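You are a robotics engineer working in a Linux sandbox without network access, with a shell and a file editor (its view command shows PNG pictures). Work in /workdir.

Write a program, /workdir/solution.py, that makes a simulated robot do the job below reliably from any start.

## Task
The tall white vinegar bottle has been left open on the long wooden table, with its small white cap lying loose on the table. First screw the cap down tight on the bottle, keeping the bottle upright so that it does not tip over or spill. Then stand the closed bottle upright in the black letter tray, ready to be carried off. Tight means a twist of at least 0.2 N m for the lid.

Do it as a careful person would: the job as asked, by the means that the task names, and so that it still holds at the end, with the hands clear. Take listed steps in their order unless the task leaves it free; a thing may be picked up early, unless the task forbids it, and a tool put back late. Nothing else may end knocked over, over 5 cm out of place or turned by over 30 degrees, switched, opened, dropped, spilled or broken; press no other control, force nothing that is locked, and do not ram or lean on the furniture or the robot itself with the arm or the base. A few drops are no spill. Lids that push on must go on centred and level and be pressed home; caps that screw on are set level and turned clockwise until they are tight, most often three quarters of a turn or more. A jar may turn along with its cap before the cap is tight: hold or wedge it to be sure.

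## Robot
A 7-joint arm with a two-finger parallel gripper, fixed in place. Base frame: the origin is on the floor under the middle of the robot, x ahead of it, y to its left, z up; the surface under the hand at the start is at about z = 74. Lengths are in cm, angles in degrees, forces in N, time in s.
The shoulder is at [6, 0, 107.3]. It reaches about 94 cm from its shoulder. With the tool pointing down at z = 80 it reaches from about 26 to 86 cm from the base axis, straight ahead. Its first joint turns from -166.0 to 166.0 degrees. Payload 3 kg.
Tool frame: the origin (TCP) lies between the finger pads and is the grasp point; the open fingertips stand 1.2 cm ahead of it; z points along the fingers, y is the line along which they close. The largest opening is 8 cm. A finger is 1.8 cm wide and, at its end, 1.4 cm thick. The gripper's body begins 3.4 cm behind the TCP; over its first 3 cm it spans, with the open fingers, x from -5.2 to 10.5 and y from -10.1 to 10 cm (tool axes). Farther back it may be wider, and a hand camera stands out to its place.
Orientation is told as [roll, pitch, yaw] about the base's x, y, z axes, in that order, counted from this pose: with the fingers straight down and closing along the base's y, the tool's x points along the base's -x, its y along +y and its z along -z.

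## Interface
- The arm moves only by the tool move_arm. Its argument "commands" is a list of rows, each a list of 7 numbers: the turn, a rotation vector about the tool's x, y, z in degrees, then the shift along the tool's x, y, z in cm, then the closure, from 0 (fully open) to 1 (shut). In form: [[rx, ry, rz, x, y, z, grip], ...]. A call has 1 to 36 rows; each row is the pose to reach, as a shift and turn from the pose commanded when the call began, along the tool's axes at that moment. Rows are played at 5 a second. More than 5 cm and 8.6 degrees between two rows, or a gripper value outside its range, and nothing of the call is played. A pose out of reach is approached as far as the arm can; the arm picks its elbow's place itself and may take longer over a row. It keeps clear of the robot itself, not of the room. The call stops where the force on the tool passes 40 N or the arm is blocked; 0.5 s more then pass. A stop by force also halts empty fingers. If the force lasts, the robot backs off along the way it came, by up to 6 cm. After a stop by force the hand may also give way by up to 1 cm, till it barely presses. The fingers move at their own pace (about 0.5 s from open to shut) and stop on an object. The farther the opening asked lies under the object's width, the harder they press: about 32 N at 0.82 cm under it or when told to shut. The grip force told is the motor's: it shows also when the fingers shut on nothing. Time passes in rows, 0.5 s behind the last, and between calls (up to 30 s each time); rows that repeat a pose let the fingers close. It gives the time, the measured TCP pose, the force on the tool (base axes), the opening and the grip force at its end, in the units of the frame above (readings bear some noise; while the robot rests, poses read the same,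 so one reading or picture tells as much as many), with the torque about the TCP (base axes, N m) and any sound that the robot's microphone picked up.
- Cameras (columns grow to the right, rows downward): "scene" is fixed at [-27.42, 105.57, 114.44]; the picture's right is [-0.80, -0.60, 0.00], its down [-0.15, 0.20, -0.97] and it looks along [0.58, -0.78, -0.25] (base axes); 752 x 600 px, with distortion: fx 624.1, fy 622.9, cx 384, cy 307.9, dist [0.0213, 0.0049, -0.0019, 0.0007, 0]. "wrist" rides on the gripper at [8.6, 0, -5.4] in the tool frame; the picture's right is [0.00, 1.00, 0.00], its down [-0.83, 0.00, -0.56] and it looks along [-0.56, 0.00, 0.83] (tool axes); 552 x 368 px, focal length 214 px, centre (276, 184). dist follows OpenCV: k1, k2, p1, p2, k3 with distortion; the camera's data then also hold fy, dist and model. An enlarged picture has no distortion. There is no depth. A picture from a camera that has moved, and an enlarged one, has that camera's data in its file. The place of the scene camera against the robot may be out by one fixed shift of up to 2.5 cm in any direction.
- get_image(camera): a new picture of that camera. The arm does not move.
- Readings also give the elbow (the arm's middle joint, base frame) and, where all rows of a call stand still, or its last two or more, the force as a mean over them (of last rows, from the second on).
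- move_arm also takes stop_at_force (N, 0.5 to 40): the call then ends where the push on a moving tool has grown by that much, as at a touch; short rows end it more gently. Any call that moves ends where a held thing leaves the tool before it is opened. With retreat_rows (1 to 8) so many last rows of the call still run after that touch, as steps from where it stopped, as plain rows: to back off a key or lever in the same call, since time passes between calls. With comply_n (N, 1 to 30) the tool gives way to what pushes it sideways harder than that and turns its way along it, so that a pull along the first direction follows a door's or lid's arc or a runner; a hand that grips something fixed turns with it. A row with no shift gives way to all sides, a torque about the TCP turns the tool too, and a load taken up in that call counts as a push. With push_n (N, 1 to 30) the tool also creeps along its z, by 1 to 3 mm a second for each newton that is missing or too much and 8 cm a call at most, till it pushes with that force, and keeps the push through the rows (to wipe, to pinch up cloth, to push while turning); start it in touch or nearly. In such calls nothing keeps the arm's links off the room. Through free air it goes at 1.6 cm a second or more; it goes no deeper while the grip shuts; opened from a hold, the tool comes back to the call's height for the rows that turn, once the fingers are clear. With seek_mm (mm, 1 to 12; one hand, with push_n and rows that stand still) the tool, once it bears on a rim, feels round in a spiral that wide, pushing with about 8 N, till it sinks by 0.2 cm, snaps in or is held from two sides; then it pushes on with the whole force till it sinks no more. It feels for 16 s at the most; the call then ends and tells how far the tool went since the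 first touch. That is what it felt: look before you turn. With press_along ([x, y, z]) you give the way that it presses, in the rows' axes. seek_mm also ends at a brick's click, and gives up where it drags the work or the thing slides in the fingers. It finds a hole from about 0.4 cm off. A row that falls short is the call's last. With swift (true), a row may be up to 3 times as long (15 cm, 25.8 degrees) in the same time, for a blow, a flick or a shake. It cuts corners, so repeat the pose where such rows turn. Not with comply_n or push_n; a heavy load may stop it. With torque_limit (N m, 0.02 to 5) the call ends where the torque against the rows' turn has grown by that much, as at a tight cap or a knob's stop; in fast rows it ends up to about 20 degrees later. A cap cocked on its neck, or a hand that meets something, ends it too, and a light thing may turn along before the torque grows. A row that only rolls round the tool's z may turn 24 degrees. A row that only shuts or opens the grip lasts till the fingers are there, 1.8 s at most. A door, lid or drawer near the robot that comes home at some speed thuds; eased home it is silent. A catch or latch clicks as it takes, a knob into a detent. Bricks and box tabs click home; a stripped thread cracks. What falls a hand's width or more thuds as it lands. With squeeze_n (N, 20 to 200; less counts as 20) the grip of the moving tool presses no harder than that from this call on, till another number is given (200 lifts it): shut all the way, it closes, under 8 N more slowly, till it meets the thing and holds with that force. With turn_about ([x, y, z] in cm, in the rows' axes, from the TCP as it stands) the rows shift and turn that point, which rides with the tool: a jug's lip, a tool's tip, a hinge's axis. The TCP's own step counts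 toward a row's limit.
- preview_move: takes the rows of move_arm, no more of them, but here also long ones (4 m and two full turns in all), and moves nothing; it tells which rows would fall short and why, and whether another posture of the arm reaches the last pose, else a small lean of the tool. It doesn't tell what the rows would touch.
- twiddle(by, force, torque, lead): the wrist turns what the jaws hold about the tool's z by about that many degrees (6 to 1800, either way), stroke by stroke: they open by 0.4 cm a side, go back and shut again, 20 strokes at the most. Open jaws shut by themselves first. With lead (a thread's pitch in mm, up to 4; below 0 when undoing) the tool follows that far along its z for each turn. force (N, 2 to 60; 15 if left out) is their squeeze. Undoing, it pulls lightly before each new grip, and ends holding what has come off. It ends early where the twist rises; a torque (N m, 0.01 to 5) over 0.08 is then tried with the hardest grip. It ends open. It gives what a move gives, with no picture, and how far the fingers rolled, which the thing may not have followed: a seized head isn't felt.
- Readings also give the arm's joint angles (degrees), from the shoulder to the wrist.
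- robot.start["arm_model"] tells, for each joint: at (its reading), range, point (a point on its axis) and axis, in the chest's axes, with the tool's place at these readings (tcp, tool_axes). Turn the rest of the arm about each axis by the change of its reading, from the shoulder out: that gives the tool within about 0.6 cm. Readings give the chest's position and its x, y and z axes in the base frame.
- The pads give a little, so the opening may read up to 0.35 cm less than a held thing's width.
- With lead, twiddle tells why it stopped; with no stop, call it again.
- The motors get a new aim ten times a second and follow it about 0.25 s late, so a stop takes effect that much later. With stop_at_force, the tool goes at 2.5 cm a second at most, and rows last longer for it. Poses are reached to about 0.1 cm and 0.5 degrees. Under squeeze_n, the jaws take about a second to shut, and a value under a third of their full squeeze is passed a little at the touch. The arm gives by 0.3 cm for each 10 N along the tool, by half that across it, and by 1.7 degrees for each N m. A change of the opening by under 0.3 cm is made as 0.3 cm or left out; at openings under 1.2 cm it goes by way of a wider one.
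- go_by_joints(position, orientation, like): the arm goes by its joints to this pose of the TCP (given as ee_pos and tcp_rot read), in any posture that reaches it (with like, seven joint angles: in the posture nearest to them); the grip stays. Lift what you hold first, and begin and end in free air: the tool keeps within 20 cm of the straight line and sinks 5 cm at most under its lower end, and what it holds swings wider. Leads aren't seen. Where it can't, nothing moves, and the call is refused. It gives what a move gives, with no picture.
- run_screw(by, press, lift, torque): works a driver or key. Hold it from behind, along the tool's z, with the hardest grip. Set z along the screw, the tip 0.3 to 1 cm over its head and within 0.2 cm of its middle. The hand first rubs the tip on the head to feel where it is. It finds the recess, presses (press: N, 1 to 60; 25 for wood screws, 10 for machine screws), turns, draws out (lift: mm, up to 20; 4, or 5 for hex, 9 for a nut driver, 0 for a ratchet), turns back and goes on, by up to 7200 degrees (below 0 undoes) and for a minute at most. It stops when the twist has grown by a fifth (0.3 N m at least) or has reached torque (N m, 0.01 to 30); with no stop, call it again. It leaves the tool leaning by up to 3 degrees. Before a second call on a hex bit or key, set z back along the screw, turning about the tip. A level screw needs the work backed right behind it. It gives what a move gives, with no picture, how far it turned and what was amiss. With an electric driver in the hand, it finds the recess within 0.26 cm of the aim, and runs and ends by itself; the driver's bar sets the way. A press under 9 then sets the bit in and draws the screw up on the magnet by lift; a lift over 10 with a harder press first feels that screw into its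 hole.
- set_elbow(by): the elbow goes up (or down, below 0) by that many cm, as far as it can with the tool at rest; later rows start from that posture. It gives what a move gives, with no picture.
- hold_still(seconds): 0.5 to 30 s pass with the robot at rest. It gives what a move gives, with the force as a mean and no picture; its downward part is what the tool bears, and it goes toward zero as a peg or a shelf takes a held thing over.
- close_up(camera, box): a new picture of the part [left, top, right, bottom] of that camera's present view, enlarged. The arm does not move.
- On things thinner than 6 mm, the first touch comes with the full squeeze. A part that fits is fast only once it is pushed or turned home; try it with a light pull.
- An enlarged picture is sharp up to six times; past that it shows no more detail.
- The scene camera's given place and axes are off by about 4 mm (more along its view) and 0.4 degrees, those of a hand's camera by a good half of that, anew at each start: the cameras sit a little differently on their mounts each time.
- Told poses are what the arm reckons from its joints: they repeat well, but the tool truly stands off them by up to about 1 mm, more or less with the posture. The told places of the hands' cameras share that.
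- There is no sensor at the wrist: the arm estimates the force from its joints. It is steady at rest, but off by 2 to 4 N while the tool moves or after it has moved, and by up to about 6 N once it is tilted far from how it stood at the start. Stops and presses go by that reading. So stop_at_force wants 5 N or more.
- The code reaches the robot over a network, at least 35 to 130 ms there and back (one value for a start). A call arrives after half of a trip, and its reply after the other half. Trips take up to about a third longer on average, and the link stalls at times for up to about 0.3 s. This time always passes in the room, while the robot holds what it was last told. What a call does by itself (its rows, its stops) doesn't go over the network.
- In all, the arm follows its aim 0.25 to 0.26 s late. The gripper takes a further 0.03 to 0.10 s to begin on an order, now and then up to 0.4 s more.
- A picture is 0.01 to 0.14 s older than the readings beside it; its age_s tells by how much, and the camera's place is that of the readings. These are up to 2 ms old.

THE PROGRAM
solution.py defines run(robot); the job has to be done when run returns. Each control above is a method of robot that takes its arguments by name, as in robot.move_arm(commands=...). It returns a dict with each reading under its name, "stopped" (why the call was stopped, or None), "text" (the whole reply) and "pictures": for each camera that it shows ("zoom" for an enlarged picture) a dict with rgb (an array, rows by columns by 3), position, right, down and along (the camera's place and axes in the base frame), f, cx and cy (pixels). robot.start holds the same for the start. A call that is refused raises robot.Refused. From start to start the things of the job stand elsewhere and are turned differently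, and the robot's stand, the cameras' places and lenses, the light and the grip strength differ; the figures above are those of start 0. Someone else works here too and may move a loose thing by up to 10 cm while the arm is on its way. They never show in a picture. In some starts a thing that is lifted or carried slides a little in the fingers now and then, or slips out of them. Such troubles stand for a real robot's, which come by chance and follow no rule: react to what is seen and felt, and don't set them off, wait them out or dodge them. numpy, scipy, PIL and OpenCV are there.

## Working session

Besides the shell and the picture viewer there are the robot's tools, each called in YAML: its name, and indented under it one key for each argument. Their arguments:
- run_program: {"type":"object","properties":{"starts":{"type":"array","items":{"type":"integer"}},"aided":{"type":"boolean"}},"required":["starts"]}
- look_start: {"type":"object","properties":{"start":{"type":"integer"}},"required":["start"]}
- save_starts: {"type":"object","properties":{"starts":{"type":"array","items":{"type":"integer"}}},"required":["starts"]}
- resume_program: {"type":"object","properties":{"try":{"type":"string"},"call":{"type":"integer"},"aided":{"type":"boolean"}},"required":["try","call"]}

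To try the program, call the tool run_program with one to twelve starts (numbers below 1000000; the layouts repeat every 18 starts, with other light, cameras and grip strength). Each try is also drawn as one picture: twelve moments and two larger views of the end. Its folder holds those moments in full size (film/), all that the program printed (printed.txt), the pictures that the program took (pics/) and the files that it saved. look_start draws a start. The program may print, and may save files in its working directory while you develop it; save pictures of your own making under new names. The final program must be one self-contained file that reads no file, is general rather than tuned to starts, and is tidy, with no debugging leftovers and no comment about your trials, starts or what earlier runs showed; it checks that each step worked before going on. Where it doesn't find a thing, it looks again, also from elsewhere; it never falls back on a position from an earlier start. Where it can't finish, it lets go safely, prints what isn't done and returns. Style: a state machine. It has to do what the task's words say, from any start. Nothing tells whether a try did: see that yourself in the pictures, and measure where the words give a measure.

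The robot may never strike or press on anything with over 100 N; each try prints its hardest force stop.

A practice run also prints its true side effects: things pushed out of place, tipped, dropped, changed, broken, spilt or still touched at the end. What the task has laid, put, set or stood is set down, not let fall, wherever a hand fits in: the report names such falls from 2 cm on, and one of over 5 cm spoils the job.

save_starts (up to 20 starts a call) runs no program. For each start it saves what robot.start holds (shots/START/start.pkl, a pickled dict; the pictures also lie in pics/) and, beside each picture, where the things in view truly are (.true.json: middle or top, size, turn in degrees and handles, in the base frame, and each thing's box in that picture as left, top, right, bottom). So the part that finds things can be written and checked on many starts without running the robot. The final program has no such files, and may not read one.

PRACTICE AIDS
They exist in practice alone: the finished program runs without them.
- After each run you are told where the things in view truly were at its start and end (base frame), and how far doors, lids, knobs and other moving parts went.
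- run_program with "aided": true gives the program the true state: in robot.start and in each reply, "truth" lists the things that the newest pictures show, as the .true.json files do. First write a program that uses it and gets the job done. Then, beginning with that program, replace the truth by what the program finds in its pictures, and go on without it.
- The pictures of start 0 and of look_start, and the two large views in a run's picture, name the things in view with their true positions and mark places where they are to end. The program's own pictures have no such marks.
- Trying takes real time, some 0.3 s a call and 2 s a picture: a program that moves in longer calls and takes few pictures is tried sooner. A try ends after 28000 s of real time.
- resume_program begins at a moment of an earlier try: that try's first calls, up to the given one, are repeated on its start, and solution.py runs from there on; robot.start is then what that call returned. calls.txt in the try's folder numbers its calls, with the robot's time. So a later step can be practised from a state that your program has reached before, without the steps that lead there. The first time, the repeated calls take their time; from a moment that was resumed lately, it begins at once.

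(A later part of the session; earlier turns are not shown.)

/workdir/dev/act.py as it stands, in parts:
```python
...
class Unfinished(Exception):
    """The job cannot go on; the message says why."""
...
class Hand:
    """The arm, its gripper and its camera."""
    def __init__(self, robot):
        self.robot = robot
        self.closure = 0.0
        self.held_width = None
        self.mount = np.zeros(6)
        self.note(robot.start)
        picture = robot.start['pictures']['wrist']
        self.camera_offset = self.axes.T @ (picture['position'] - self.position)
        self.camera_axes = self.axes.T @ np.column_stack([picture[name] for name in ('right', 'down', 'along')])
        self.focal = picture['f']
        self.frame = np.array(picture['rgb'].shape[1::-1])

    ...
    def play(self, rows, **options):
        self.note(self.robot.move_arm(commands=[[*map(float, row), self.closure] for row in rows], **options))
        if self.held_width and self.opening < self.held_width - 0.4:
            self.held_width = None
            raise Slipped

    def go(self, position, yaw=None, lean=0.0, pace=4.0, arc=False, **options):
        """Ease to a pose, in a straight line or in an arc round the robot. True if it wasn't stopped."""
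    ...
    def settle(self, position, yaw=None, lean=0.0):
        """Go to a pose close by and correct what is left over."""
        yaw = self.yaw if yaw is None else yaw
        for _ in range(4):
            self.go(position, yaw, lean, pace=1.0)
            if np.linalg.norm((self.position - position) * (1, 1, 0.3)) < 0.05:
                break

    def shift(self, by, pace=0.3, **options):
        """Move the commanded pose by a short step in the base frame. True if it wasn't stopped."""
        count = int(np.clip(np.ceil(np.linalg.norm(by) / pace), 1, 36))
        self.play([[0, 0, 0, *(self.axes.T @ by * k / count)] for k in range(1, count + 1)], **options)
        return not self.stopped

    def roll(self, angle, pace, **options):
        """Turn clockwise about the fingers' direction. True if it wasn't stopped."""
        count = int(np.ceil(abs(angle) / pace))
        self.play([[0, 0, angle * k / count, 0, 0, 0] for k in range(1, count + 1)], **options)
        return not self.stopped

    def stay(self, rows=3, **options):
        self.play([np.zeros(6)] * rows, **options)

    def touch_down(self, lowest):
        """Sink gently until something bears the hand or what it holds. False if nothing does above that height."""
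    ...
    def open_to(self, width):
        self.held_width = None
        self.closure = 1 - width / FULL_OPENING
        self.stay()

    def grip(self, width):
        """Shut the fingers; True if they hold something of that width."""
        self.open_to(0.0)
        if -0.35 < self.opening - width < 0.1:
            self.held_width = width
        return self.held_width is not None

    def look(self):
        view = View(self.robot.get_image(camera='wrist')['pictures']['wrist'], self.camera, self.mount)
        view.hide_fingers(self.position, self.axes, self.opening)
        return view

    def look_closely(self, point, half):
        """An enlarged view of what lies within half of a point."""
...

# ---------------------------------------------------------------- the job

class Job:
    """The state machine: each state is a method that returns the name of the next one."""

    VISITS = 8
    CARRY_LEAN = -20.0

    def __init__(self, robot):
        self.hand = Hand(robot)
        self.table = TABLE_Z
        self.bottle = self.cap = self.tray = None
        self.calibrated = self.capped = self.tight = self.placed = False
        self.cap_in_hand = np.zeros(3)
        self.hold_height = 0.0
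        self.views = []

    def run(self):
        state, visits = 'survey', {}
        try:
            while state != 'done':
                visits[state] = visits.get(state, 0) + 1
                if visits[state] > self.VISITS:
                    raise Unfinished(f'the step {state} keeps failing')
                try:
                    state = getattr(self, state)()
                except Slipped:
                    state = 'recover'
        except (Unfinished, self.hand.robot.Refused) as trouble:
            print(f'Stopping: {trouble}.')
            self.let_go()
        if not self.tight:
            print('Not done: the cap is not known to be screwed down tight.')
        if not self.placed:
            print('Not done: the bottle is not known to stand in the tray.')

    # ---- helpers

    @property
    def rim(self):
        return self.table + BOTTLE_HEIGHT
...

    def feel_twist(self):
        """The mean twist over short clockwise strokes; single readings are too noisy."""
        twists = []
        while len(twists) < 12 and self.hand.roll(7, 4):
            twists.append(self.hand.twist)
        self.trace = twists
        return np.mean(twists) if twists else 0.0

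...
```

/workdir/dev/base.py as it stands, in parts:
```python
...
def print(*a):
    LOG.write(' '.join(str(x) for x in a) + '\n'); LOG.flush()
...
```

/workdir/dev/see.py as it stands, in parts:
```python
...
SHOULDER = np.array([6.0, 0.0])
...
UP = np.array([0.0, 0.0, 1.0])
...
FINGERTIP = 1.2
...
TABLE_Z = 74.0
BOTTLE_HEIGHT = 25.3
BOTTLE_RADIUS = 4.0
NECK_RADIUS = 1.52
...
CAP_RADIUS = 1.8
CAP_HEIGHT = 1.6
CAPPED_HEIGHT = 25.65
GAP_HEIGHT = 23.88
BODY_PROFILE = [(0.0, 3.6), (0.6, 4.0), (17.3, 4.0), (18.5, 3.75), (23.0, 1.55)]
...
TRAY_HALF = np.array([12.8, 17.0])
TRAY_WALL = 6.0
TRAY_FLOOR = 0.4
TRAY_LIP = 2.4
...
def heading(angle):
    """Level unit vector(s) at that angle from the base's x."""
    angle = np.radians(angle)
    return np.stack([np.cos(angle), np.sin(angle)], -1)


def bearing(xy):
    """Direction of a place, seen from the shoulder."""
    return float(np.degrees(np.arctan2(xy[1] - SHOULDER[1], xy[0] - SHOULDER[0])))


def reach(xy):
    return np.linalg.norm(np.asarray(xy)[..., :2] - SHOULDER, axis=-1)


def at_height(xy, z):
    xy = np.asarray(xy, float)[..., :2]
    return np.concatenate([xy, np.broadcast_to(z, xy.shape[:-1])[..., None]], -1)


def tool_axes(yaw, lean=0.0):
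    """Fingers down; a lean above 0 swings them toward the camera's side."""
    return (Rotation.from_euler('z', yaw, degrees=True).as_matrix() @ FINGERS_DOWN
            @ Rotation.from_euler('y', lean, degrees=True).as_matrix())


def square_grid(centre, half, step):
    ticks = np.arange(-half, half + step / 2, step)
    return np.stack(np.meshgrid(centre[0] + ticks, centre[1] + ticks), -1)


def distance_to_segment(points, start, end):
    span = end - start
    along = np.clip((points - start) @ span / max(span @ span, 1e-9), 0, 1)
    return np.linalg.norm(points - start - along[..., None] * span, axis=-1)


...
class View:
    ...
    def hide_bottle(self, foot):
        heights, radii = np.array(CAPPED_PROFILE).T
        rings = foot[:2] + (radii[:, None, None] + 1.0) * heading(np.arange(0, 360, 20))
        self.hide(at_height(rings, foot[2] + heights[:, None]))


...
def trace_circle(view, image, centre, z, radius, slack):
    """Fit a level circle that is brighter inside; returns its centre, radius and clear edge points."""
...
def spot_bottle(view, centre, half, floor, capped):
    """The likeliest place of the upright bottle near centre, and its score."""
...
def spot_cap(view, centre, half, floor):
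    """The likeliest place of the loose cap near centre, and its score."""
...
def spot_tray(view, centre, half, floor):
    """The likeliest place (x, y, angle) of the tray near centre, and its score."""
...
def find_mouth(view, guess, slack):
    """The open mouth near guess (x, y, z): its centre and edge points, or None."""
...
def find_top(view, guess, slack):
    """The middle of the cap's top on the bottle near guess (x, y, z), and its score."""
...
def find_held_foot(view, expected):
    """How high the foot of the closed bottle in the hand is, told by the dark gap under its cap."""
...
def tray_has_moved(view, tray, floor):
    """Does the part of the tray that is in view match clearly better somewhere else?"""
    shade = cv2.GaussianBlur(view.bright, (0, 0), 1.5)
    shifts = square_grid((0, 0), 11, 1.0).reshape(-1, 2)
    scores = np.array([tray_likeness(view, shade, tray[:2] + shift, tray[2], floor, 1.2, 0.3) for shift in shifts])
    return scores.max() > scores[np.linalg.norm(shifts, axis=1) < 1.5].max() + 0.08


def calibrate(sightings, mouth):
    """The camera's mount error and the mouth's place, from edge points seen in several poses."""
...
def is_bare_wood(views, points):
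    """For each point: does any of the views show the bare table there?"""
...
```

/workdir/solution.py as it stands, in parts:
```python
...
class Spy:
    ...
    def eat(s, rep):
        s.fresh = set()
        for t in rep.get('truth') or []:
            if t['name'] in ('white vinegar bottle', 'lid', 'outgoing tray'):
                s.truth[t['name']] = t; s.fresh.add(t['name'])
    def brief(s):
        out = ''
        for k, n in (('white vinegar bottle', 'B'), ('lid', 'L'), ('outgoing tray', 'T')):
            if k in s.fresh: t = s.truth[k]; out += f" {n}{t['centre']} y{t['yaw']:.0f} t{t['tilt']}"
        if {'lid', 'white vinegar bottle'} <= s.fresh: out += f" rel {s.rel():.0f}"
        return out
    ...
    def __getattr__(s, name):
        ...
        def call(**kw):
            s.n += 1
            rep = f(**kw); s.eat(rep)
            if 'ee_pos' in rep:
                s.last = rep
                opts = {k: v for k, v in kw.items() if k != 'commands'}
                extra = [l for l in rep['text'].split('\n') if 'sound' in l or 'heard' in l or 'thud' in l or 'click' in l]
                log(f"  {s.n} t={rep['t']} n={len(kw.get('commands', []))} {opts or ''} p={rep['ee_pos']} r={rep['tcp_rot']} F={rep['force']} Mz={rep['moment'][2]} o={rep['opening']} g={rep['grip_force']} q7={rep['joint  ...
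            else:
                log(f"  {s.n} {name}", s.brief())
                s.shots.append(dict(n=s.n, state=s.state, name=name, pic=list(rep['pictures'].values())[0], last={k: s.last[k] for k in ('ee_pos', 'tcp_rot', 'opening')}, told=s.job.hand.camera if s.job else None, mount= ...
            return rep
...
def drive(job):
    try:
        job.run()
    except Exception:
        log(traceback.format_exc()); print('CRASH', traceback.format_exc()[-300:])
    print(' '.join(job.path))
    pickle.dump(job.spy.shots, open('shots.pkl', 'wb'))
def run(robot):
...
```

View /tmp/a.png

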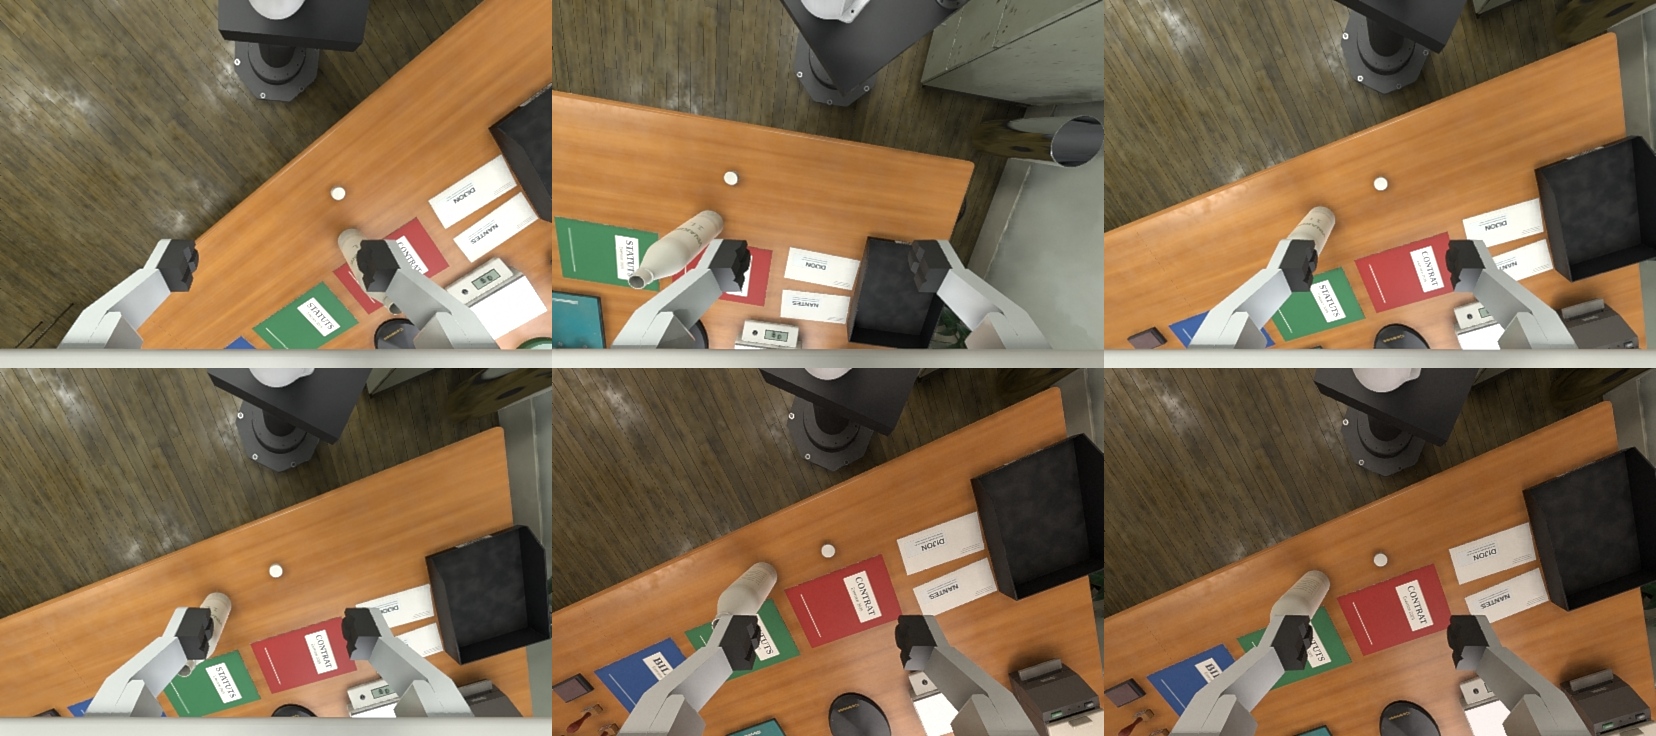

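```bash
cd /workdir/dev; cp act.py act_v2.py; python3 - <<'E'
src=open('act.py').read()
head=src[:src.index('# ---------------------------------------------------------------- the job')]
job='''# ---------------------------------------------------------------- the job

class Job:
    """The state machine: each state is a method that returns the name of the next one."""

    VISITS = 8
    WIDE = 6.5
    GRIP_DEPTH = 1.1
    PRESS = 34.0
    TIGHT = 0.2
    LEAST_WEIGHT = 4.0
    EASY_REACH = 80.0

    def __init__(self, robot):
        self.hand = Hand(robot)
        self.table = TABLE_Z
        self.bottle = self.cap = self.tray = None
        self.calibrated = self.capped = self.tight = self.placed = False
        self.cap_in_hand = np.zeros(3)
        self.hold_height = 0.0
        self.way_back = []
        self.views = []

    def run(self):
        state, visits = 'survey', {}
        try:
            while state != 'done':
                visits[state] = visits.get(state, 0) + 1
                if visits[state] > self.VISITS:
                    raise Unfinished(f'the step {state} keeps failing')
                try:
                    state = getattr(self, state)()
                except Slipped:
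                    state = 'recover'
        except (Unfinished, self.hand.robot.Refused) as trouble:
            print(f'Stopping: {trouble}.')
            self.let_go()
        if not self.tight:
            print('Not done: the cap is not known to be screwed down tight.')
        if not self.placed:
            print('Not done: the bottle is not known to stand in the tray.')

    # ---- where things are

    @property
    def rim(self):
        return self.table + BOTTLE_HEIGHT

    @property
    def top(self):
        """The height of the closed bottle's top, where it now stands."""
        return self.table + CAPPED_HEIGHT + (TRAY_FLOOR if self.outside_tray(self.bottle) < 0 else 0)

    @property
    def tray_axes(self):
        """The tray's level axes: across it, and from its front to its back."""
        return heading([self.tray[2] + 90, self.tray[2]])

    def outside_tray(self, places):
        """How far places lie outside the tray's walls (below 0: inside)."""
        return (np.abs((places - self.tray[:2]) @ self.tray_axes.T) - TRAY_HALF).max(-1)

    def crowds_cap(self, places):
        """Would a bottle at these places be in the way of the hand or wrist when it fetches the cap?"""
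        outward = heading(bearing(self.cap))
        return distance_to_segment(places, self.cap + 5 * outward, self.cap - 14 * outward) < 17

    def free_spot(self):
        """The nearest bare spot for the bottle that is clear of the cap, the tray and the table's edge."""
        step = 0.5
        grid = square_grid(self.bottle, 45, step)
        distance = np.linalg.norm(grid - self.bottle, axis=-1)
        bare = is_bare_wood(self.views, at_height(grid, self.table)) | (distance < BOTTLE_RADIUS + 1.5)
        room = ndimage.distance_transform_edt(ndimage.median_filter(bare, 5)) * step
        crowded = ndimage.binary_dilation(self.crowds_cap(grid), iterations=3)
        berth = min(7.5, np.linalg.norm(self.bottle - self.cap) - 0.1)
        for needed in (7.5, 6.0):
            fits = (room > needed) & ~crowded & (reach(grid) > 32) & (reach(grid) < 66) & (self.outside_tray(grid) > 7)
            for spot in grid[fits][np.argsort(distance[fits])]:
                if distance_to_segment(self.cap, self.bottle, spot) > berth:
                    return spot
        raise Unfinished('the bottle is in the way of the cap and there is no room for it elsewhere')

    def spot_in_tray(self):
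        """Where to stand the bottle: near the tray's middle, as far as the arm reaches, and clear of its walls."""
        places = square_grid((0, 0), 11, 0.5).reshape(-1, 2) @ self.tray_axes + self.tray[:2]
        places = places[self.outside_tray(places) < -BOTTLE_RADIUS - 2.5]
        cost = np.linalg.norm(places - self.tray[:2], axis=1) + 10 * np.maximum(reach(places) - self.EASY_REACH, 0)
        return places[cost.argmin()]

    def way_to_tray(self):
        """Places and clearances for the bottle's foot: low and in over the tray's front, or else over its wall."""
        here, spot = self.bottle, self.spot_in_tray()
        if self.outside_tray(here) < 0:
            return [(spot, 2.0)]
        across = (here - self.tray[:2]) @ self.tray_axes[0]
        front = -TRAY_HALF[1] - BOTTLE_RADIUS - 1
        corner, gate = (self.tray[:2] + (np.clip(across, -side, side), front) @ self.tray_axes
                        for side in (TRAY_HALF[0] + 8, 6))
        gaps = self.outside_tray(np.linspace(here, corner, 30))
        if gaps.min() > min(gaps[0], BOTTLE_RADIUS + 1) - 0.2 and reach([corner, gate]).max() < self.EASY_REACH:
            return [(corner, 2.0), *((place, TRAY_LIP + 1.6) for place in (corner, gate, spot))]
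        return [(place, TRAY_WALL + 1.3) for place in (here, spot)]

    # ---- looking

    def travel(self, position, yaw, lean=0.0):
        """Go somewhere above the bottle's height, rising first."""
        hand = self.hand
        if hand.position[2] < self.rim + 5:
            hand.go(at_height(hand.position, self.rim + 6), lean=hand.lean)
        if not hand.go(position, yaw, lean, arc=True):
            raise Unfinished(f'the arm was stopped on its way ({hand.stopped})')

    def overlook(self, direction, distance):
        """Look down on the table from high up, note where the things are and tell which were seen."""
        hand, seen = self.hand, set()

        def note(name, found, enough):
            place, score = found
            if score > enough and reach(place) > 22:
                setattr(self, name, place)
                seen.add(name)

        self.travel(at_height(SHOULDER + distance * heading(direction), self.table + 50), direction, 20)
        if not hand.held_width and hand.opening < self.WIDE - 0.5:
            hand.open_to(self.WIDE)
        view = hand.look()
        self.views.append(view)
        note('bottle', spot_bottle(view, hand.position, 55, self.table, self.capped), 0.78)
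        if not (self.capped or hand.held_width):
            note('cap', spot_cap(view, hand.position, 55, self.table), 0.8)
        if 'bottle' in seen:
            view.hide_bottle(at_height(self.bottle, self.table))
        note('tray', spot_tray(view, hand.position, 60, self.table), 0.75)
        return seen

    def search(self, *names):
        """Look where these things last were, then from place to place, until all have been seen."""
        seen = set()
        for name in names:
            last = getattr(self, name)
            middle = bearing(self.hand.position if last is None else last)
            stands = [] if last is None else [(middle, np.clip(reach(last) - 8, 34, 60))]
            stands += [(middle + turn, distance) for turn in (0, 25, -25, 50, -50, 75, -75) for distance in (40, 56)]
            for direction, distance in stands:
                if name not in seen and -45 < direction < 105:
                    seen |= self.overlook(direction, distance)
            if name not in seen:
                raise Unfinished(f'cannot see the {name}')

    def sight_mouth(self, guess):
        view = self.hand.look_closely(guess, 3.7)
        return view, find_mouth(view, guess, 1.5)

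    def hover_over_mouth(self, turn):
        """Bring the hand over the open bottle and measure where its mouth is. False if it isn't there."""
        for height in (12, 6.5):
            self.travel(at_height(self.bottle, self.rim + height), bearing(self.bottle) + turn)
            _, found = self.sight_mouth(at_height(self.bottle, self.rim))
            if found is None:
                return False
            self.bottle = found[0][:2]
        return True

    def hover_over_top(self, turn, lean=0.0):
        """Bring the hand over the closed bottle and measure where its cap is. False if it isn't there."""
        top = at_height(self.bottle, self.top)
        self.travel(top + 6 * UP, bearing(top) + turn, lean)
        place, score = find_top(self.hand.look_closely(top, 4), top, 1.8)
        if score > 0.45:
            self.bottle = place
        return score > 0.45

    def watch_held_bottle(self):
        """Note how low the closed bottle hangs in the fingers; returns the view of what lies around it."""
        hand = self.hand
        view = hand.look()
        foot = hand.position - (CAPPED_HEIGHT - self.GRIP_DEPTH) * UP
        foot[2] = find_held_foot(view, foot)
        self.hold_height = hand.position[2] - foot[2]
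        view.hide_bottle(foot)
        return view

    # ---- handling

    def take(self, position, width, lean=0.0):
        """Come down on a thing from above and grip it. False, with the hand clear again, if it isn't held."""
        hand = self.hand
        if hand.go(position + 2.8 * UP, lean=lean):
            hand.settle(position, lean=lean)
            if not hand.stopped and hand.grip(width):
                return True
        self.release()
        return False

    def release(self):
        """Open the fingers and rise off what they held."""
        self.hand.open_to(self.WIDE)
        self.hand.shift(3.5 * UP, stop_at_force=7)

    def lift_weighs(self, height):
        """Lift what the fingers hold; does the bottle's weight come with it?"""
        hand = self.hand
        before = hand.force[2]
        hand.shift(height * UP)
        hand.stay()
        return min(before, 1.0) - hand.force[2] > self.LEAST_WEIGHT

    def cap_is_fast(self):
        """Try the held cap with a light pull. One that has not caught the thread is left lifted off."""
        level = self.hand.position[2]
        return self.lift_weighs(1.5) and self.hand.touch_down(level - 1)

    def feel_twist(self):
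        """The mean twist over short clockwise strokes; single readings are too noisy."""
        twists = []
        for _ in range(12):
            self.hand.roll(7, 4)
            twists.append(self.hand.twist)
        return np.mean(twists)

    def move_bottle(self, place, clearance, pace=2.0):
        """Carry the held bottle to a place, with its foot that high over the table. True if it wasn't stopped."""
        goal = at_height(place, self.table + clearance + self.hold_height)
        return self.hand.go(goal, bearing(place), self.hand.lean, pace=pace)

    def take_bottle_back(self):
        while self.way_back:
            if not self.move_bottle(*self.way_back.pop()):
                raise Unfinished(f'the arm was stopped with the bottle in hand ({self.hand.stopped})')

    def stand_bottle(self):
        """Lower the held bottle until it stands, and let go of it."""
        hand = self.hand
        if not hand.touch_down(self.rim - 2):
            raise Unfinished('nothing bears the bottle where it was to stand')
        self.bottle, self.way_back = hand.position[:2], []
        self.release()

    def let_go(self):
        """Put down whatever the fingers hold and lift the hand clear."""
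        hand = self.hand
        try:
            if hand.held_width == 2 * CAP_RADIUS and not self.capped:
                self.put_cap_back()
            elif hand.held_width:
                self.take_bottle_back()
                self.stand_bottle()
            hand.go(at_height(hand.position, max(hand.position[2], self.rim + 12)), lean=hand.lean)
        except (Unfinished, Slipped, hand.robot.Refused):
            print('Not done: the hand could not be emptied and lifted clear.')

    # ---- states

    def survey(self):
        self.search('bottle', 'cap', 'tray')
        return 'measure'

    def find_bottle(self):
        """The open bottle is not where it was: look for it and carry on."""
        self.search('bottle')
        if self.hand.held_width:
            return 'seat_cap'
        return 'find_cap' if self.calibrated else 'measure'

    def measure(self):
        """Look at the mouth from five sides to learn how the camera sits on the hand."""
        mouth, sightings = at_height(self.bottle, self.rim), []
        self.calibrated = False
        for height, turn, lean in ((11, 0, 0), (5.5, 0, 0), (5.5, 75, 0), (6.7, 75, -25), (5.5, 150, 0)):
            self.travel(mouth + height * UP, bearing(mouth) + turn, lean)
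            view, found = self.sight_mouth(mouth)
            if found is None:
                return 'find_bottle'
            sightings.append((view, found[1]))
        fit = calibrate(sightings, mouth)
        if fit is None:
            return 'find_bottle'
        self.hand.mount, mouth = fit
        self.bottle, self.table, self.calibrated = mouth[:2], mouth[2] - BOTTLE_HEIGHT, True
        return 'find_cap'

    def find_cap(self):
        self.views.clear()
        self.search('cap', 'bottle')
        return 'make_room' if self.crowds_cap(self.bottle) else 'pick_cap'

    def make_room(self):
        """Set the open bottle aside, by its neck, to where the arm can get at the cap."""
        hand = self.hand
        self.overlook(bearing(self.bottle) + 15, np.clip(reach(self.bottle) + 4, 34, 60))
        spot = self.free_spot()
        hand.open_to(self.WIDE)
        if self.hover_over_mouth(0) and self.take(at_height(self.bottle, self.rim - 0.15), 2 * NECK_RADIUS):
            self.hold_height = hand.position[2] - self.table
            if self.lift_weighs(1.3):
                self.move_bottle(spot, 1.3, pace=1.3)
            self.stand_bottle()
        return 'find_cap'

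    def pick_cap(self):
        """Close in on the cap, looking again at each stage, and pick it up."""
        hand = self.hand
        yaw = bearing(self.cap)
        top = self.table + CAP_HEIGHT
        hand.open_to(self.WIDE)
        self.travel(at_height(self.cap + 6.5 * heading(yaw), self.rim + 7), yaw)
        for height, slack in ((self.rim + 7, 12), (top + 15, 2), (top + 6.5, 1)):
            if not hand.go(at_height(self.cap + 6.5 * heading(yaw), height), yaw):
                return 'find_cap'
            view = hand.look_closely(at_height(self.cap, top), slack + 2.5)
            place, score = spot_cap(view, self.cap, slack, self.table)
            if score < 0.7 or np.linalg.norm(place - self.cap) > 2:
                return 'find_cap'
            self.cap = place
        self.cap, _, _ = trace_circle(view, view.pale, self.cap, top, CAP_RADIUS, 0.3)
        if not self.take(at_height(self.cap, top - 0.22), 2 * CAP_RADIUS):
            return 'find_cap'
        self.cap_in_hand = hand.axes.T @ (at_height(self.cap, top) - hand.position) * (1, 0, 1)
        hand.go(hand.position + 4 * UP, pace=2)
        return 'seat_cap'

    def seat_cap(self):
        """Set the cap level on the neck, where it sinks below the rim.

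        If it doesn't clearly sink, the rim's height is felt beside the middle and places nearby are tried.
        """
        hand = self.hand
        if not self.hover_over_mouth(160):
            return 'find_bottle'
        yaw = hand.yaw
        on_rim = at_height(self.bottle, self.rim + CAP_HEIGHT) - tool_axes(yaw) @ self.cap_in_hand
        beside = 0.6 * heading(yaw + 90)
        nearby = [*(0.11 * heading(np.arange(0, 360, 60))), *(0.2 * heading(np.arange(30, 360, 60)))]
        sunk, clear = on_rim[2] - 0.6, on_rim[2] + 1.5
        for aside in [(0, 0), beside, (0, 0), *nearby]:
            hand.settle(at_height(on_rim[:2] + aside, clear), yaw)
            if not hand.touch_down(on_rim[2] - 2.5):
                return 'find_bottle'
            if aside is beside:
                sunk, clear = hand.position[2] - 0.5, hand.position[2] + 0.3
            elif hand.position[2] < sunk:
                return 'run_down'
            hand.shift((clear - hand.position[2]) * UP)
        return 'put_cap_back'

    def put_cap_back(self):
        """Lay the cap where it was, to begin afresh."""
        hand = self.hand
        self.travel(at_height(self.cap, self.rim + 7), bearing(self.cap))
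        if not (hand.go(at_height(self.cap, self.table + 4.5)) and hand.touch_down(self.table)):
            raise Unfinished('the cap cannot be put back')
        self.release()
        return 'measure'

    def run_down(self):
        """Turn the cap down its thread, as far as it runs freely."""
        hand = self.hand
        hand.stay(3, push_n=8)
        level = hand.position[2]
        for _ in range(2):
            hand.roll(130, 8, push_n=8)
        hand.stay(6, push_n=1)
        self.bottle = hand.position[:2]
        if level - hand.position[2] < 0.15 and not self.cap_is_fast():
            return 'seat_cap'
        self.capped = True
        self.release()
        return 'tighten'

    def tighten(self):
        """The bottle would turn along with its cap, so the fingertips press it onto the table while they turn."""
        hand = self.hand
        hand.open_to(2.3)
        if not self.hover_over_top(100):
            return 'review'
        hand.settle(at_height(self.bottle, self.top + FINGERTIP + 0.6))
        if not hand.touch_down(self.top + FINGERTIP - 0.8):
            return 'review'
        give = at_height(-0.008 * heading(bearing(self.bottle)), -0.036)
        load = 0.0
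        for _ in range(3):
            step = self.PRESS - hand.force[2]
            load += step
            hand.shift(step * give, pace=0.2)
        hand.roll(45, 5)
        yaw = hand.yaw
        twist = self.feel_twist()
        hand.shift(-load * give)
        hand.shift(1.5 * UP)
        hand.go(hand.position, yaw)
        self.tight = twist - self.feel_twist() >= self.TIGHT
        return 'review'

    def review(self):
        """Look where the closed bottle and the tray stand, and choose what is left to do."""
        self.search('bottle', 'tray')
        self.placed = self.outside_tray(self.bottle) < -BOTTLE_RADIUS - 1
        if not self.tight:
            return 'tighten'
        return 'done' if self.placed else 'lift_bottle'

    def lift_bottle(self):
        """Lift the bottle by its cap, with the hand leaning so that it reaches far into the tray."""
        lean = -np.clip(20 + 3 * (reach(self.spot_in_tray()) - self.EASY_REACH), 20, 33)
        if not (self.hover_over_top(0, lean)
                and self.take(at_height(self.bottle, self.top - self.GRIP_DEPTH), 2 * CAP_RADIUS, lean)):
            return 'review'
        self.tight = self.lift_weighs(2.0)
        self.watch_held_bottle()
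        slide = self.hold_height - (CAPPED_HEIGHT - self.GRIP_DEPTH)
        return 'carry' if self.tight and slide < 0.6 else 'set_down'

    def carry(self):
        """Carry the bottle into the tray; take it back if the tray has been moved or the arm is stopped."""
        self.way_back = [(self.bottle, 2.0)]
        for step in self.way_to_tray():
            if not self.move_bottle(*step) or tray_has_moved(self.watch_held_bottle(), self.tray, self.table):
                self.take_bottle_back()
                break
            self.way_back.append(step)
        return 'set_down'

    def set_down(self):
        self.stand_bottle()
        return 'review'

    def recover(self):
        """Something has slipped out of the fingers: get clear, then look where it is."""
        place, self.way_back = self.hand.position[:2], []
        self.release()
        if self.capped:
            self.bottle = place
            return 'review'
        return 'regrip_cap' if np.linalg.norm(place - self.bottle) < CAP_RADIUS else 'find_cap'

    def regrip_cap(self):
        """Where the cap has fallen onto the neck and hides the mouth, take hold of it there."""
        if self.hover_over_mouth(160) or not self.take(at_height(self.bottle, self.top), 2 * CAP_RADIUS):
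            return 'find_cap'
        return 'run_down' if self.cap_is_fast() else 'seat_cap'


def run(robot):
    Job(robot).run()
'''
open('act.py','w').write(head+job)
s=open('see.py').read().replace('GAP_HEIGHT = 23.88','GAP_HEIGHT = 23.97'); open('see.py','w').write(s)
E
cat > harness.py <<'E'


import pickle, traceback, builtins
np.set_printoptions(precision=2, suppress=True, linewidth=200)
LOG = open('log.txt', 'w')
def log(*a):
    LOG.write(' '.join(str(x) for x in a) + '\n'); LOG.flush()
class Spy:
    def __init__(s, robot):
        s.r = robot; s.start = robot.start; s.Refused = robot.Refused; s.truth = {}; s.n = 0; s.shots = []; s.last = robot.start; s.state = ''; s.job = None
        s.eat(robot.start)
    def eat(s, rep):
        s.fresh = set()
        for t in rep.get('truth') or []:
            if t['name'] in ('white vinegar bottle', 'lid', 'outgoing tray'):
                s.truth[t['name']] = t; s.fresh.add(t['name'])
    def brief(s):
        out = ''
        for k, n in (('white vinegar bottle', 'B'), ('lid', 'L'), ('outgoing tray', 'T')):
            if k in s.fresh: t = s.truth[k]; out += f" {n}{t['centre']} y{t['yaw']:.0f} t{t['tilt']}"
        if {'lid', 'white vinegar bottle'} <= s.fresh: out += f" rel {s.rel():.0f}"
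        return out
    def rel(s): return (s.truth['lid']['yaw'] - s.truth['white vinegar bottle']['yaw'] + 180) % 360 - 180
    def __getattr__(s, name):
        f = getattr(s.r, name)
        def call(**kw):
            s.n += 1
            rep = f(**kw); s.eat(rep)
            if 'ee_pos' in rep:
                s.last = rep
                opts = {k: v for k, v in kw.items() if k != 'commands'}
                extra = [l for l in rep['text'].split('\n') if 'sound' in l or 'heard' in l or 'thud' in l or 'click' in l]
                log(f"  {s.n} t={rep['t']} n={len(kw.get('commands', []))} {opts or ''} p={rep['ee_pos']} r={rep['tcp_rot']} F={rep['force']} Mz={rep['moment'][2]} o={rep['opening']} g={rep['grip_force']} q7={rep['joint angles'][6]}", (rep['stopped'] or '')[:110], *extra)
            else:
                log(f"  {s.n} {name}", s.brief())
                s.shots.append(dict(n=s.n, state=s.state, name=name, pic=list(rep['pictures'].values())[0], last={k: s.last[k] for k in ('ee_pos', 'tcp_rot', 'opening')}, told=s.job.hand.camera if s.job else None, mount=s.job.hand.mount if s.job else None, table=s.job.table if s.job else None, truth=rep.get('truth')))
            return rep
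        return call
STATES = 'survey find_bottle measure find_cap make_room pick_cap seat_cap put_cap_back run_down tighten review lift_bottle carry set_down recover regrip_cap let_go'.split()
HELPERS = 'feel_twist watch_held_bottle lift_weighs cap_is_fast take_bottle_back way_to_tray overlook hover_over_top'.split()
def spy_job(robot, cls=Job):
    spy = Spy(robot); job = cls(spy); job.spy = spy; spy.job = job; job.path = []; job.twists = []
    for n in STATES:
        def wrap(n=n, f=getattr(job, n)):
            spy.state = n; log('STATE', n); job.path.append(n)
            r = f()
            log('  END', n, '->', r, 'bottle', job.bottle, 'cap', job.cap, 'tray', job.tray, 'table', round(job.table, 2))
            return r
        setattr(job, n, wrap)
    for n in HELPERS:
        def wrap(*a, n=n, f=getattr(job, n)):
            r = f(*a)
            if n == 'feel_twist': job.twists.append(r)
            log('  HELP', n, f'slide {job.hold_height - 24.55:.2f}' if n == 'watch_held_bottle' else r)
            return r
        setattr(job, n, wrap)
    return job
def drive(job):
    try:
        job.run()
    except Exception:
        log(traceback.format_exc()); print('CRASH', traceback.format_exc()[-300:])
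    print(' '.join(job.path).replace('survey measure find_cap ', '').replace('pick_cap seat_cap run_down tighten review', 'CAP').replace('lift_bottle carry set_down review', 'PUT'), np.round(np.array(job.twists[::2]) - job.twists[1::2], 2))
    pickle.dump(job.spy.shots, open('shots.pkl', 'wb'))
def run(robot):
    drive(spy_job(robot))
E
cat see.py act.py harness.py > ../solution.py; python3 -c "exec(open('see.py').read()+open('act.py').read())"; python3 -m pyflakes --version 2>/dev/null; awk 'length>120' see.py act.py
```

```text
(no output)
```

run_program:
  starts: [30,31,32,33,34,35,36,37,38,39,40,41]
  aided: true

```text
start 30: the program ran to its end; ended at 349 s after 240 calls; force stops 0; side effects: none; picture: runs/019_start30/film.png
truly, at the start (base frame, cm): white vinegar bottle middle [26.4, 44.8, 86.6], turned 28.0 degrees; outgoing tray middle [22.0, 84.0, 77.0], turned -45.0 degrees
truly, at the end (base frame, cm): white vinegar bottle middle [20.4, 79.2, 87.0], turned 78.0 degrees; outgoing tray middle [22.0, 84.0, 77.0], turned -45.0 degrees; lid middle [20.4, 79.2, 99.2], turned -72.0 degrees
CAP tighten review tighten review PUT [0.17 0.18 0.23]

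start 31: the program ran to its end; ended at 183 s after 115 calls; force stops 0; side effects: none; picture: runs/019_start31/film.png
truly, at the start (base frame, cm): white vinegar bottle middle [17.0, 37.8, 86.6], turned -177.0 degrees; outgoing tray middle [17.7, 75.0, 77.0], turned -45.0 degrees
truly, at the end (base frame, cm): white vinegar bottle middle [17.9, 74.8, 87.0], turned 90.0 degrees; outgoing tray middle [17.7, 75.0, 77.0], turned -45.0 degrees; lid middle [17.9, 74.8, 99.2], turned 151.0 degrees
CAP PUT [0.25]

start 32: the program ran to its end; ended at 239 s after 149 calls; force stops 0; side effects: none; picture: runs/019_start32/film.png
truly, at the start (base frame, cm): white vinegar bottle middle [36.9, 26.9, 86.6], turned -80.0 degrees; outgoing tray middle [18.2, 68.4, 77.0], turned -45.0 degrees; letter middle [33.1, 48.6, 74.1], turned -48.0 degrees
truly, at the end (base frame, cm): white vinegar bottle middle [18.1, 68.1, 87.0], turned -145.0 degrees; outgoing tray middle [18.2, 68.4, 77.0], turned -45.0 degrees; lid middle [18.1, 68.1, 99.2], turned 153.0 degrees
make_room find_cap CAP PUT [0.22]

start 33: the program ran to its end; ended at 289 s after 184 calls; force stops 1, the hardest at 40 N; side effects: none; picture: runs/019_start33/film.png
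truly, at the start (base frame, cm): white vinegar bottle middle [54.6, 31.4, 86.6], turned -148.0 degrees; outgoing tray middle [29.9, 78.4, 77.0], turned -48.0 degrees
truly, at the end (base frame, cm): white vinegar bottle middle [29.1, 76.7, 87.0], turned 91.0 degrees; outgoing tray middle [29.9, 78.4, 77.0], turned -48.0 degrees; lid middle [29.1, 76.7, 99.2], turned 88.0 degrees
truly, parts that move: label printer power button slides from 0 (shut) to 2 (open) mm: -0 at the start, -0 to -0 on the way, -0 at the end
make_room find_cap CAP tighten review PUT [0.08 0.24]

start 34: the program ran to its end; ended at 235 s after 148 calls; force stops 0; side effects: none; picture: runs/019_start34/film.png
truly, at the start (base frame, cm): white vinegar bottle middle [24.7, 34.3, 86.6], turned 29.0 degrees; outgoing tray middle [19.0, 76.2, 77.0], turned -45.0 degrees
truly, at the end (base frame, cm): white vinegar bottle middle [19.3, 76.9, 87.0], turned -52.0 degrees; outgoing tray middle [19.0, 76.2, 77.0], turned -45.0 degrees; lid middle [19.3, 76.9, 99.2], turned 152.0 degrees
CAP lift_bottle carry recover review lift_bottle set_down review PUT [0.27]

start 35: the program ran to its end; ended at 226 s after 141 calls; force stops 0; side effects: none; picture: runs/019_start35/film.png
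truly, at the start (base frame, cm): white vinegar bottle middle [36.9, 26.0, 86.6], turned -91.0 degrees; outgoing tray middle [19.0, 69.2, 77.0], turned -45.0 degrees
truly, at the end (base frame, cm): white vinegar bottle middle [19.3, 69.4, 87.0], turned -156.0 degrees; outgoing tray middle [19.0, 69.2, 77.0], turned -45.0 degrees; lid middle [19.3, 69.4, 99.2], turned 153.0 degrees
make_room find_cap CAP PUT [0.24]

start 36: the program ran to its end; ended at 182 s after 110 calls; force stops 0; side effects: none; picture: runs/019_start36/film.png
truly, at the start (base frame, cm): white vinegar bottle middle [12.3, 34.1, 86.6], turned -58.0 degrees; outgoing tray middle [14.3, 64.5, 77.0], turned -45.0 degrees
truly, at the end (base frame, cm): white vinegar bottle middle [14.5, 64.0, 87.0], turned -158.0 degrees; outgoing tray middle [14.3, 64.5, 77.0], turned -45.0 degrees; lid middle [14.5, 64.0, 99.2], turned 159.0 degrees
CAP PUT [0.27]

start 37: the program ran to its end; ended at 190 s after 112 calls; force stops 0; side effects: none; picture: runs/019_start37/film.png
truly, at the start (base frame, cm): white vinegar bottle middle [29.5, 35.9, 86.6], turned 109.0 degrees; outgoing tray middle [17.6, 74.9, 77.0], turned -45.0 degrees
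truly, at the end (base frame, cm): white vinegar bottle middle [18.0, 75.0, 87.0], turned 8.0 degrees; outgoing tray middle [17.6, 74.9, 77.0], turned -45.0 degrees; lid middle [18.0, 75.0, 99.3], turned 134.0 degrees
CAP PUT [0.3]

start 38: the program ran to its end; ended at 246 s after 150 calls; force stops 0; side effects: none; picture: runs/019_start38/film.png
truly, at the start (base frame, cm): white vinegar bottle middle [36.8, 23.3, 86.6], turned -97.0 degrees; outgoing tray middle [25.0, 81.6, 77.0], turned -43.0 degrees
truly, at the end (base frame, cm): white vinegar bottle middle [25.2, 77.9, 87.0], turned -160.0 degrees; outgoing tray middle [25.0, 81.6, 77.0], turned -43.0 degrees; lid middle [25.2, 77.9, 99.2], turned 146.0 degrees
make_room find_cap CAP PUT [0.28]

start 39: the program ran to its end; ended at 251 s after 149 calls; force stops 0; side effects: none; picture: runs/019_start39/film.png
truly, at the start (base frame, cm): white vinegar bottle middle [27.6, 30.5, 86.6], turned -51.0 degrees; outgoing tray middle [33.8, 77.3, 77.0], turned -51.0 degrees
truly, at the end (base frame, cm): white vinegar bottle middle [33.4, 75.2, 87.0], turned -140.0 degrees; outgoing tray middle [33.8, 77.3, 77.0], turned -51.0 degrees
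truly, parts that move: label printer power button slides from 0 (shut) to 2 (open) mm: -0 at the start, -0 to -0 on the way, -0 at the end; label printer print button slides from 0 (shut) to 2 (open) mm: -0 at the start, -0 to -0 on the way, -0 at the end
CAP lift_bottle set_down review PUT [0.24]

start 40: the program ran to its end; ended at 296 s after 193 calls; force stops 0; side effects: none; picture: runs/019_start40/film.png
truly, at the start (base frame, cm): white vinegar bottle middle [31.5, 21.7, 86.6], turned 135.0 degrees; outgoing tray middle [32.5, 77.8, 77.0], turned -36.0 degrees; lid middle [43.1, 17.7, 74.8], turned -45.0 degrees
truly, at the end (base frame, cm): white vinegar bottle middle [32.4, 75.7, 87.0], turned -46.0 degrees; outgoing tray middle [32.5, 77.8, 77.0], turned -36.0 degrees; lid middle [32.4, 75.7, 99.2], turned 31.0 degrees
truly, parts that move: label printer print button slides from 0 (shut) to 2 (open) mm: -0 at the start, -0 to -0 on the way, -0 at the end; label printer lid turns from 0 (shut) to 100 (open) degrees: -0 at the start, -0 to -0 on the way, -0 at the end; label printer power button slides from 0 (shut) to 2 (open) mm: -0 at the start, -0 to -0 on the way, -0 at the end
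make_room recover find_cap make_room find_cap CAP tighten review PUT [0.2 0.3]

start 41: the program ran to its end; ended at 237 s after 137 calls; force stops 0; side effects: none; picture: runs/019_start41/film.png
truly, at the start (base frame, cm): white vinegar bottle middle [48.2, 6.4, 86.6], turned 57.0 degrees; outgoing tray middle [22.6, 65.7, 77.0], turned -45.0 degrees; lid middle [50.2, 17.7, 74.8], turned -45.0 degrees
truly, at the end (base frame, cm): white vinegar bottle middle [23.0, 65.8, 87.0], turned 17.0 degrees; outgoing tray middle [22.6, 65.7, 77.0], turned -45.0 degrees; lid middle [23.0, 65.8, 99.2], turned 153.0 degrees
make_room find_cap CAP PUT [0.27]
```

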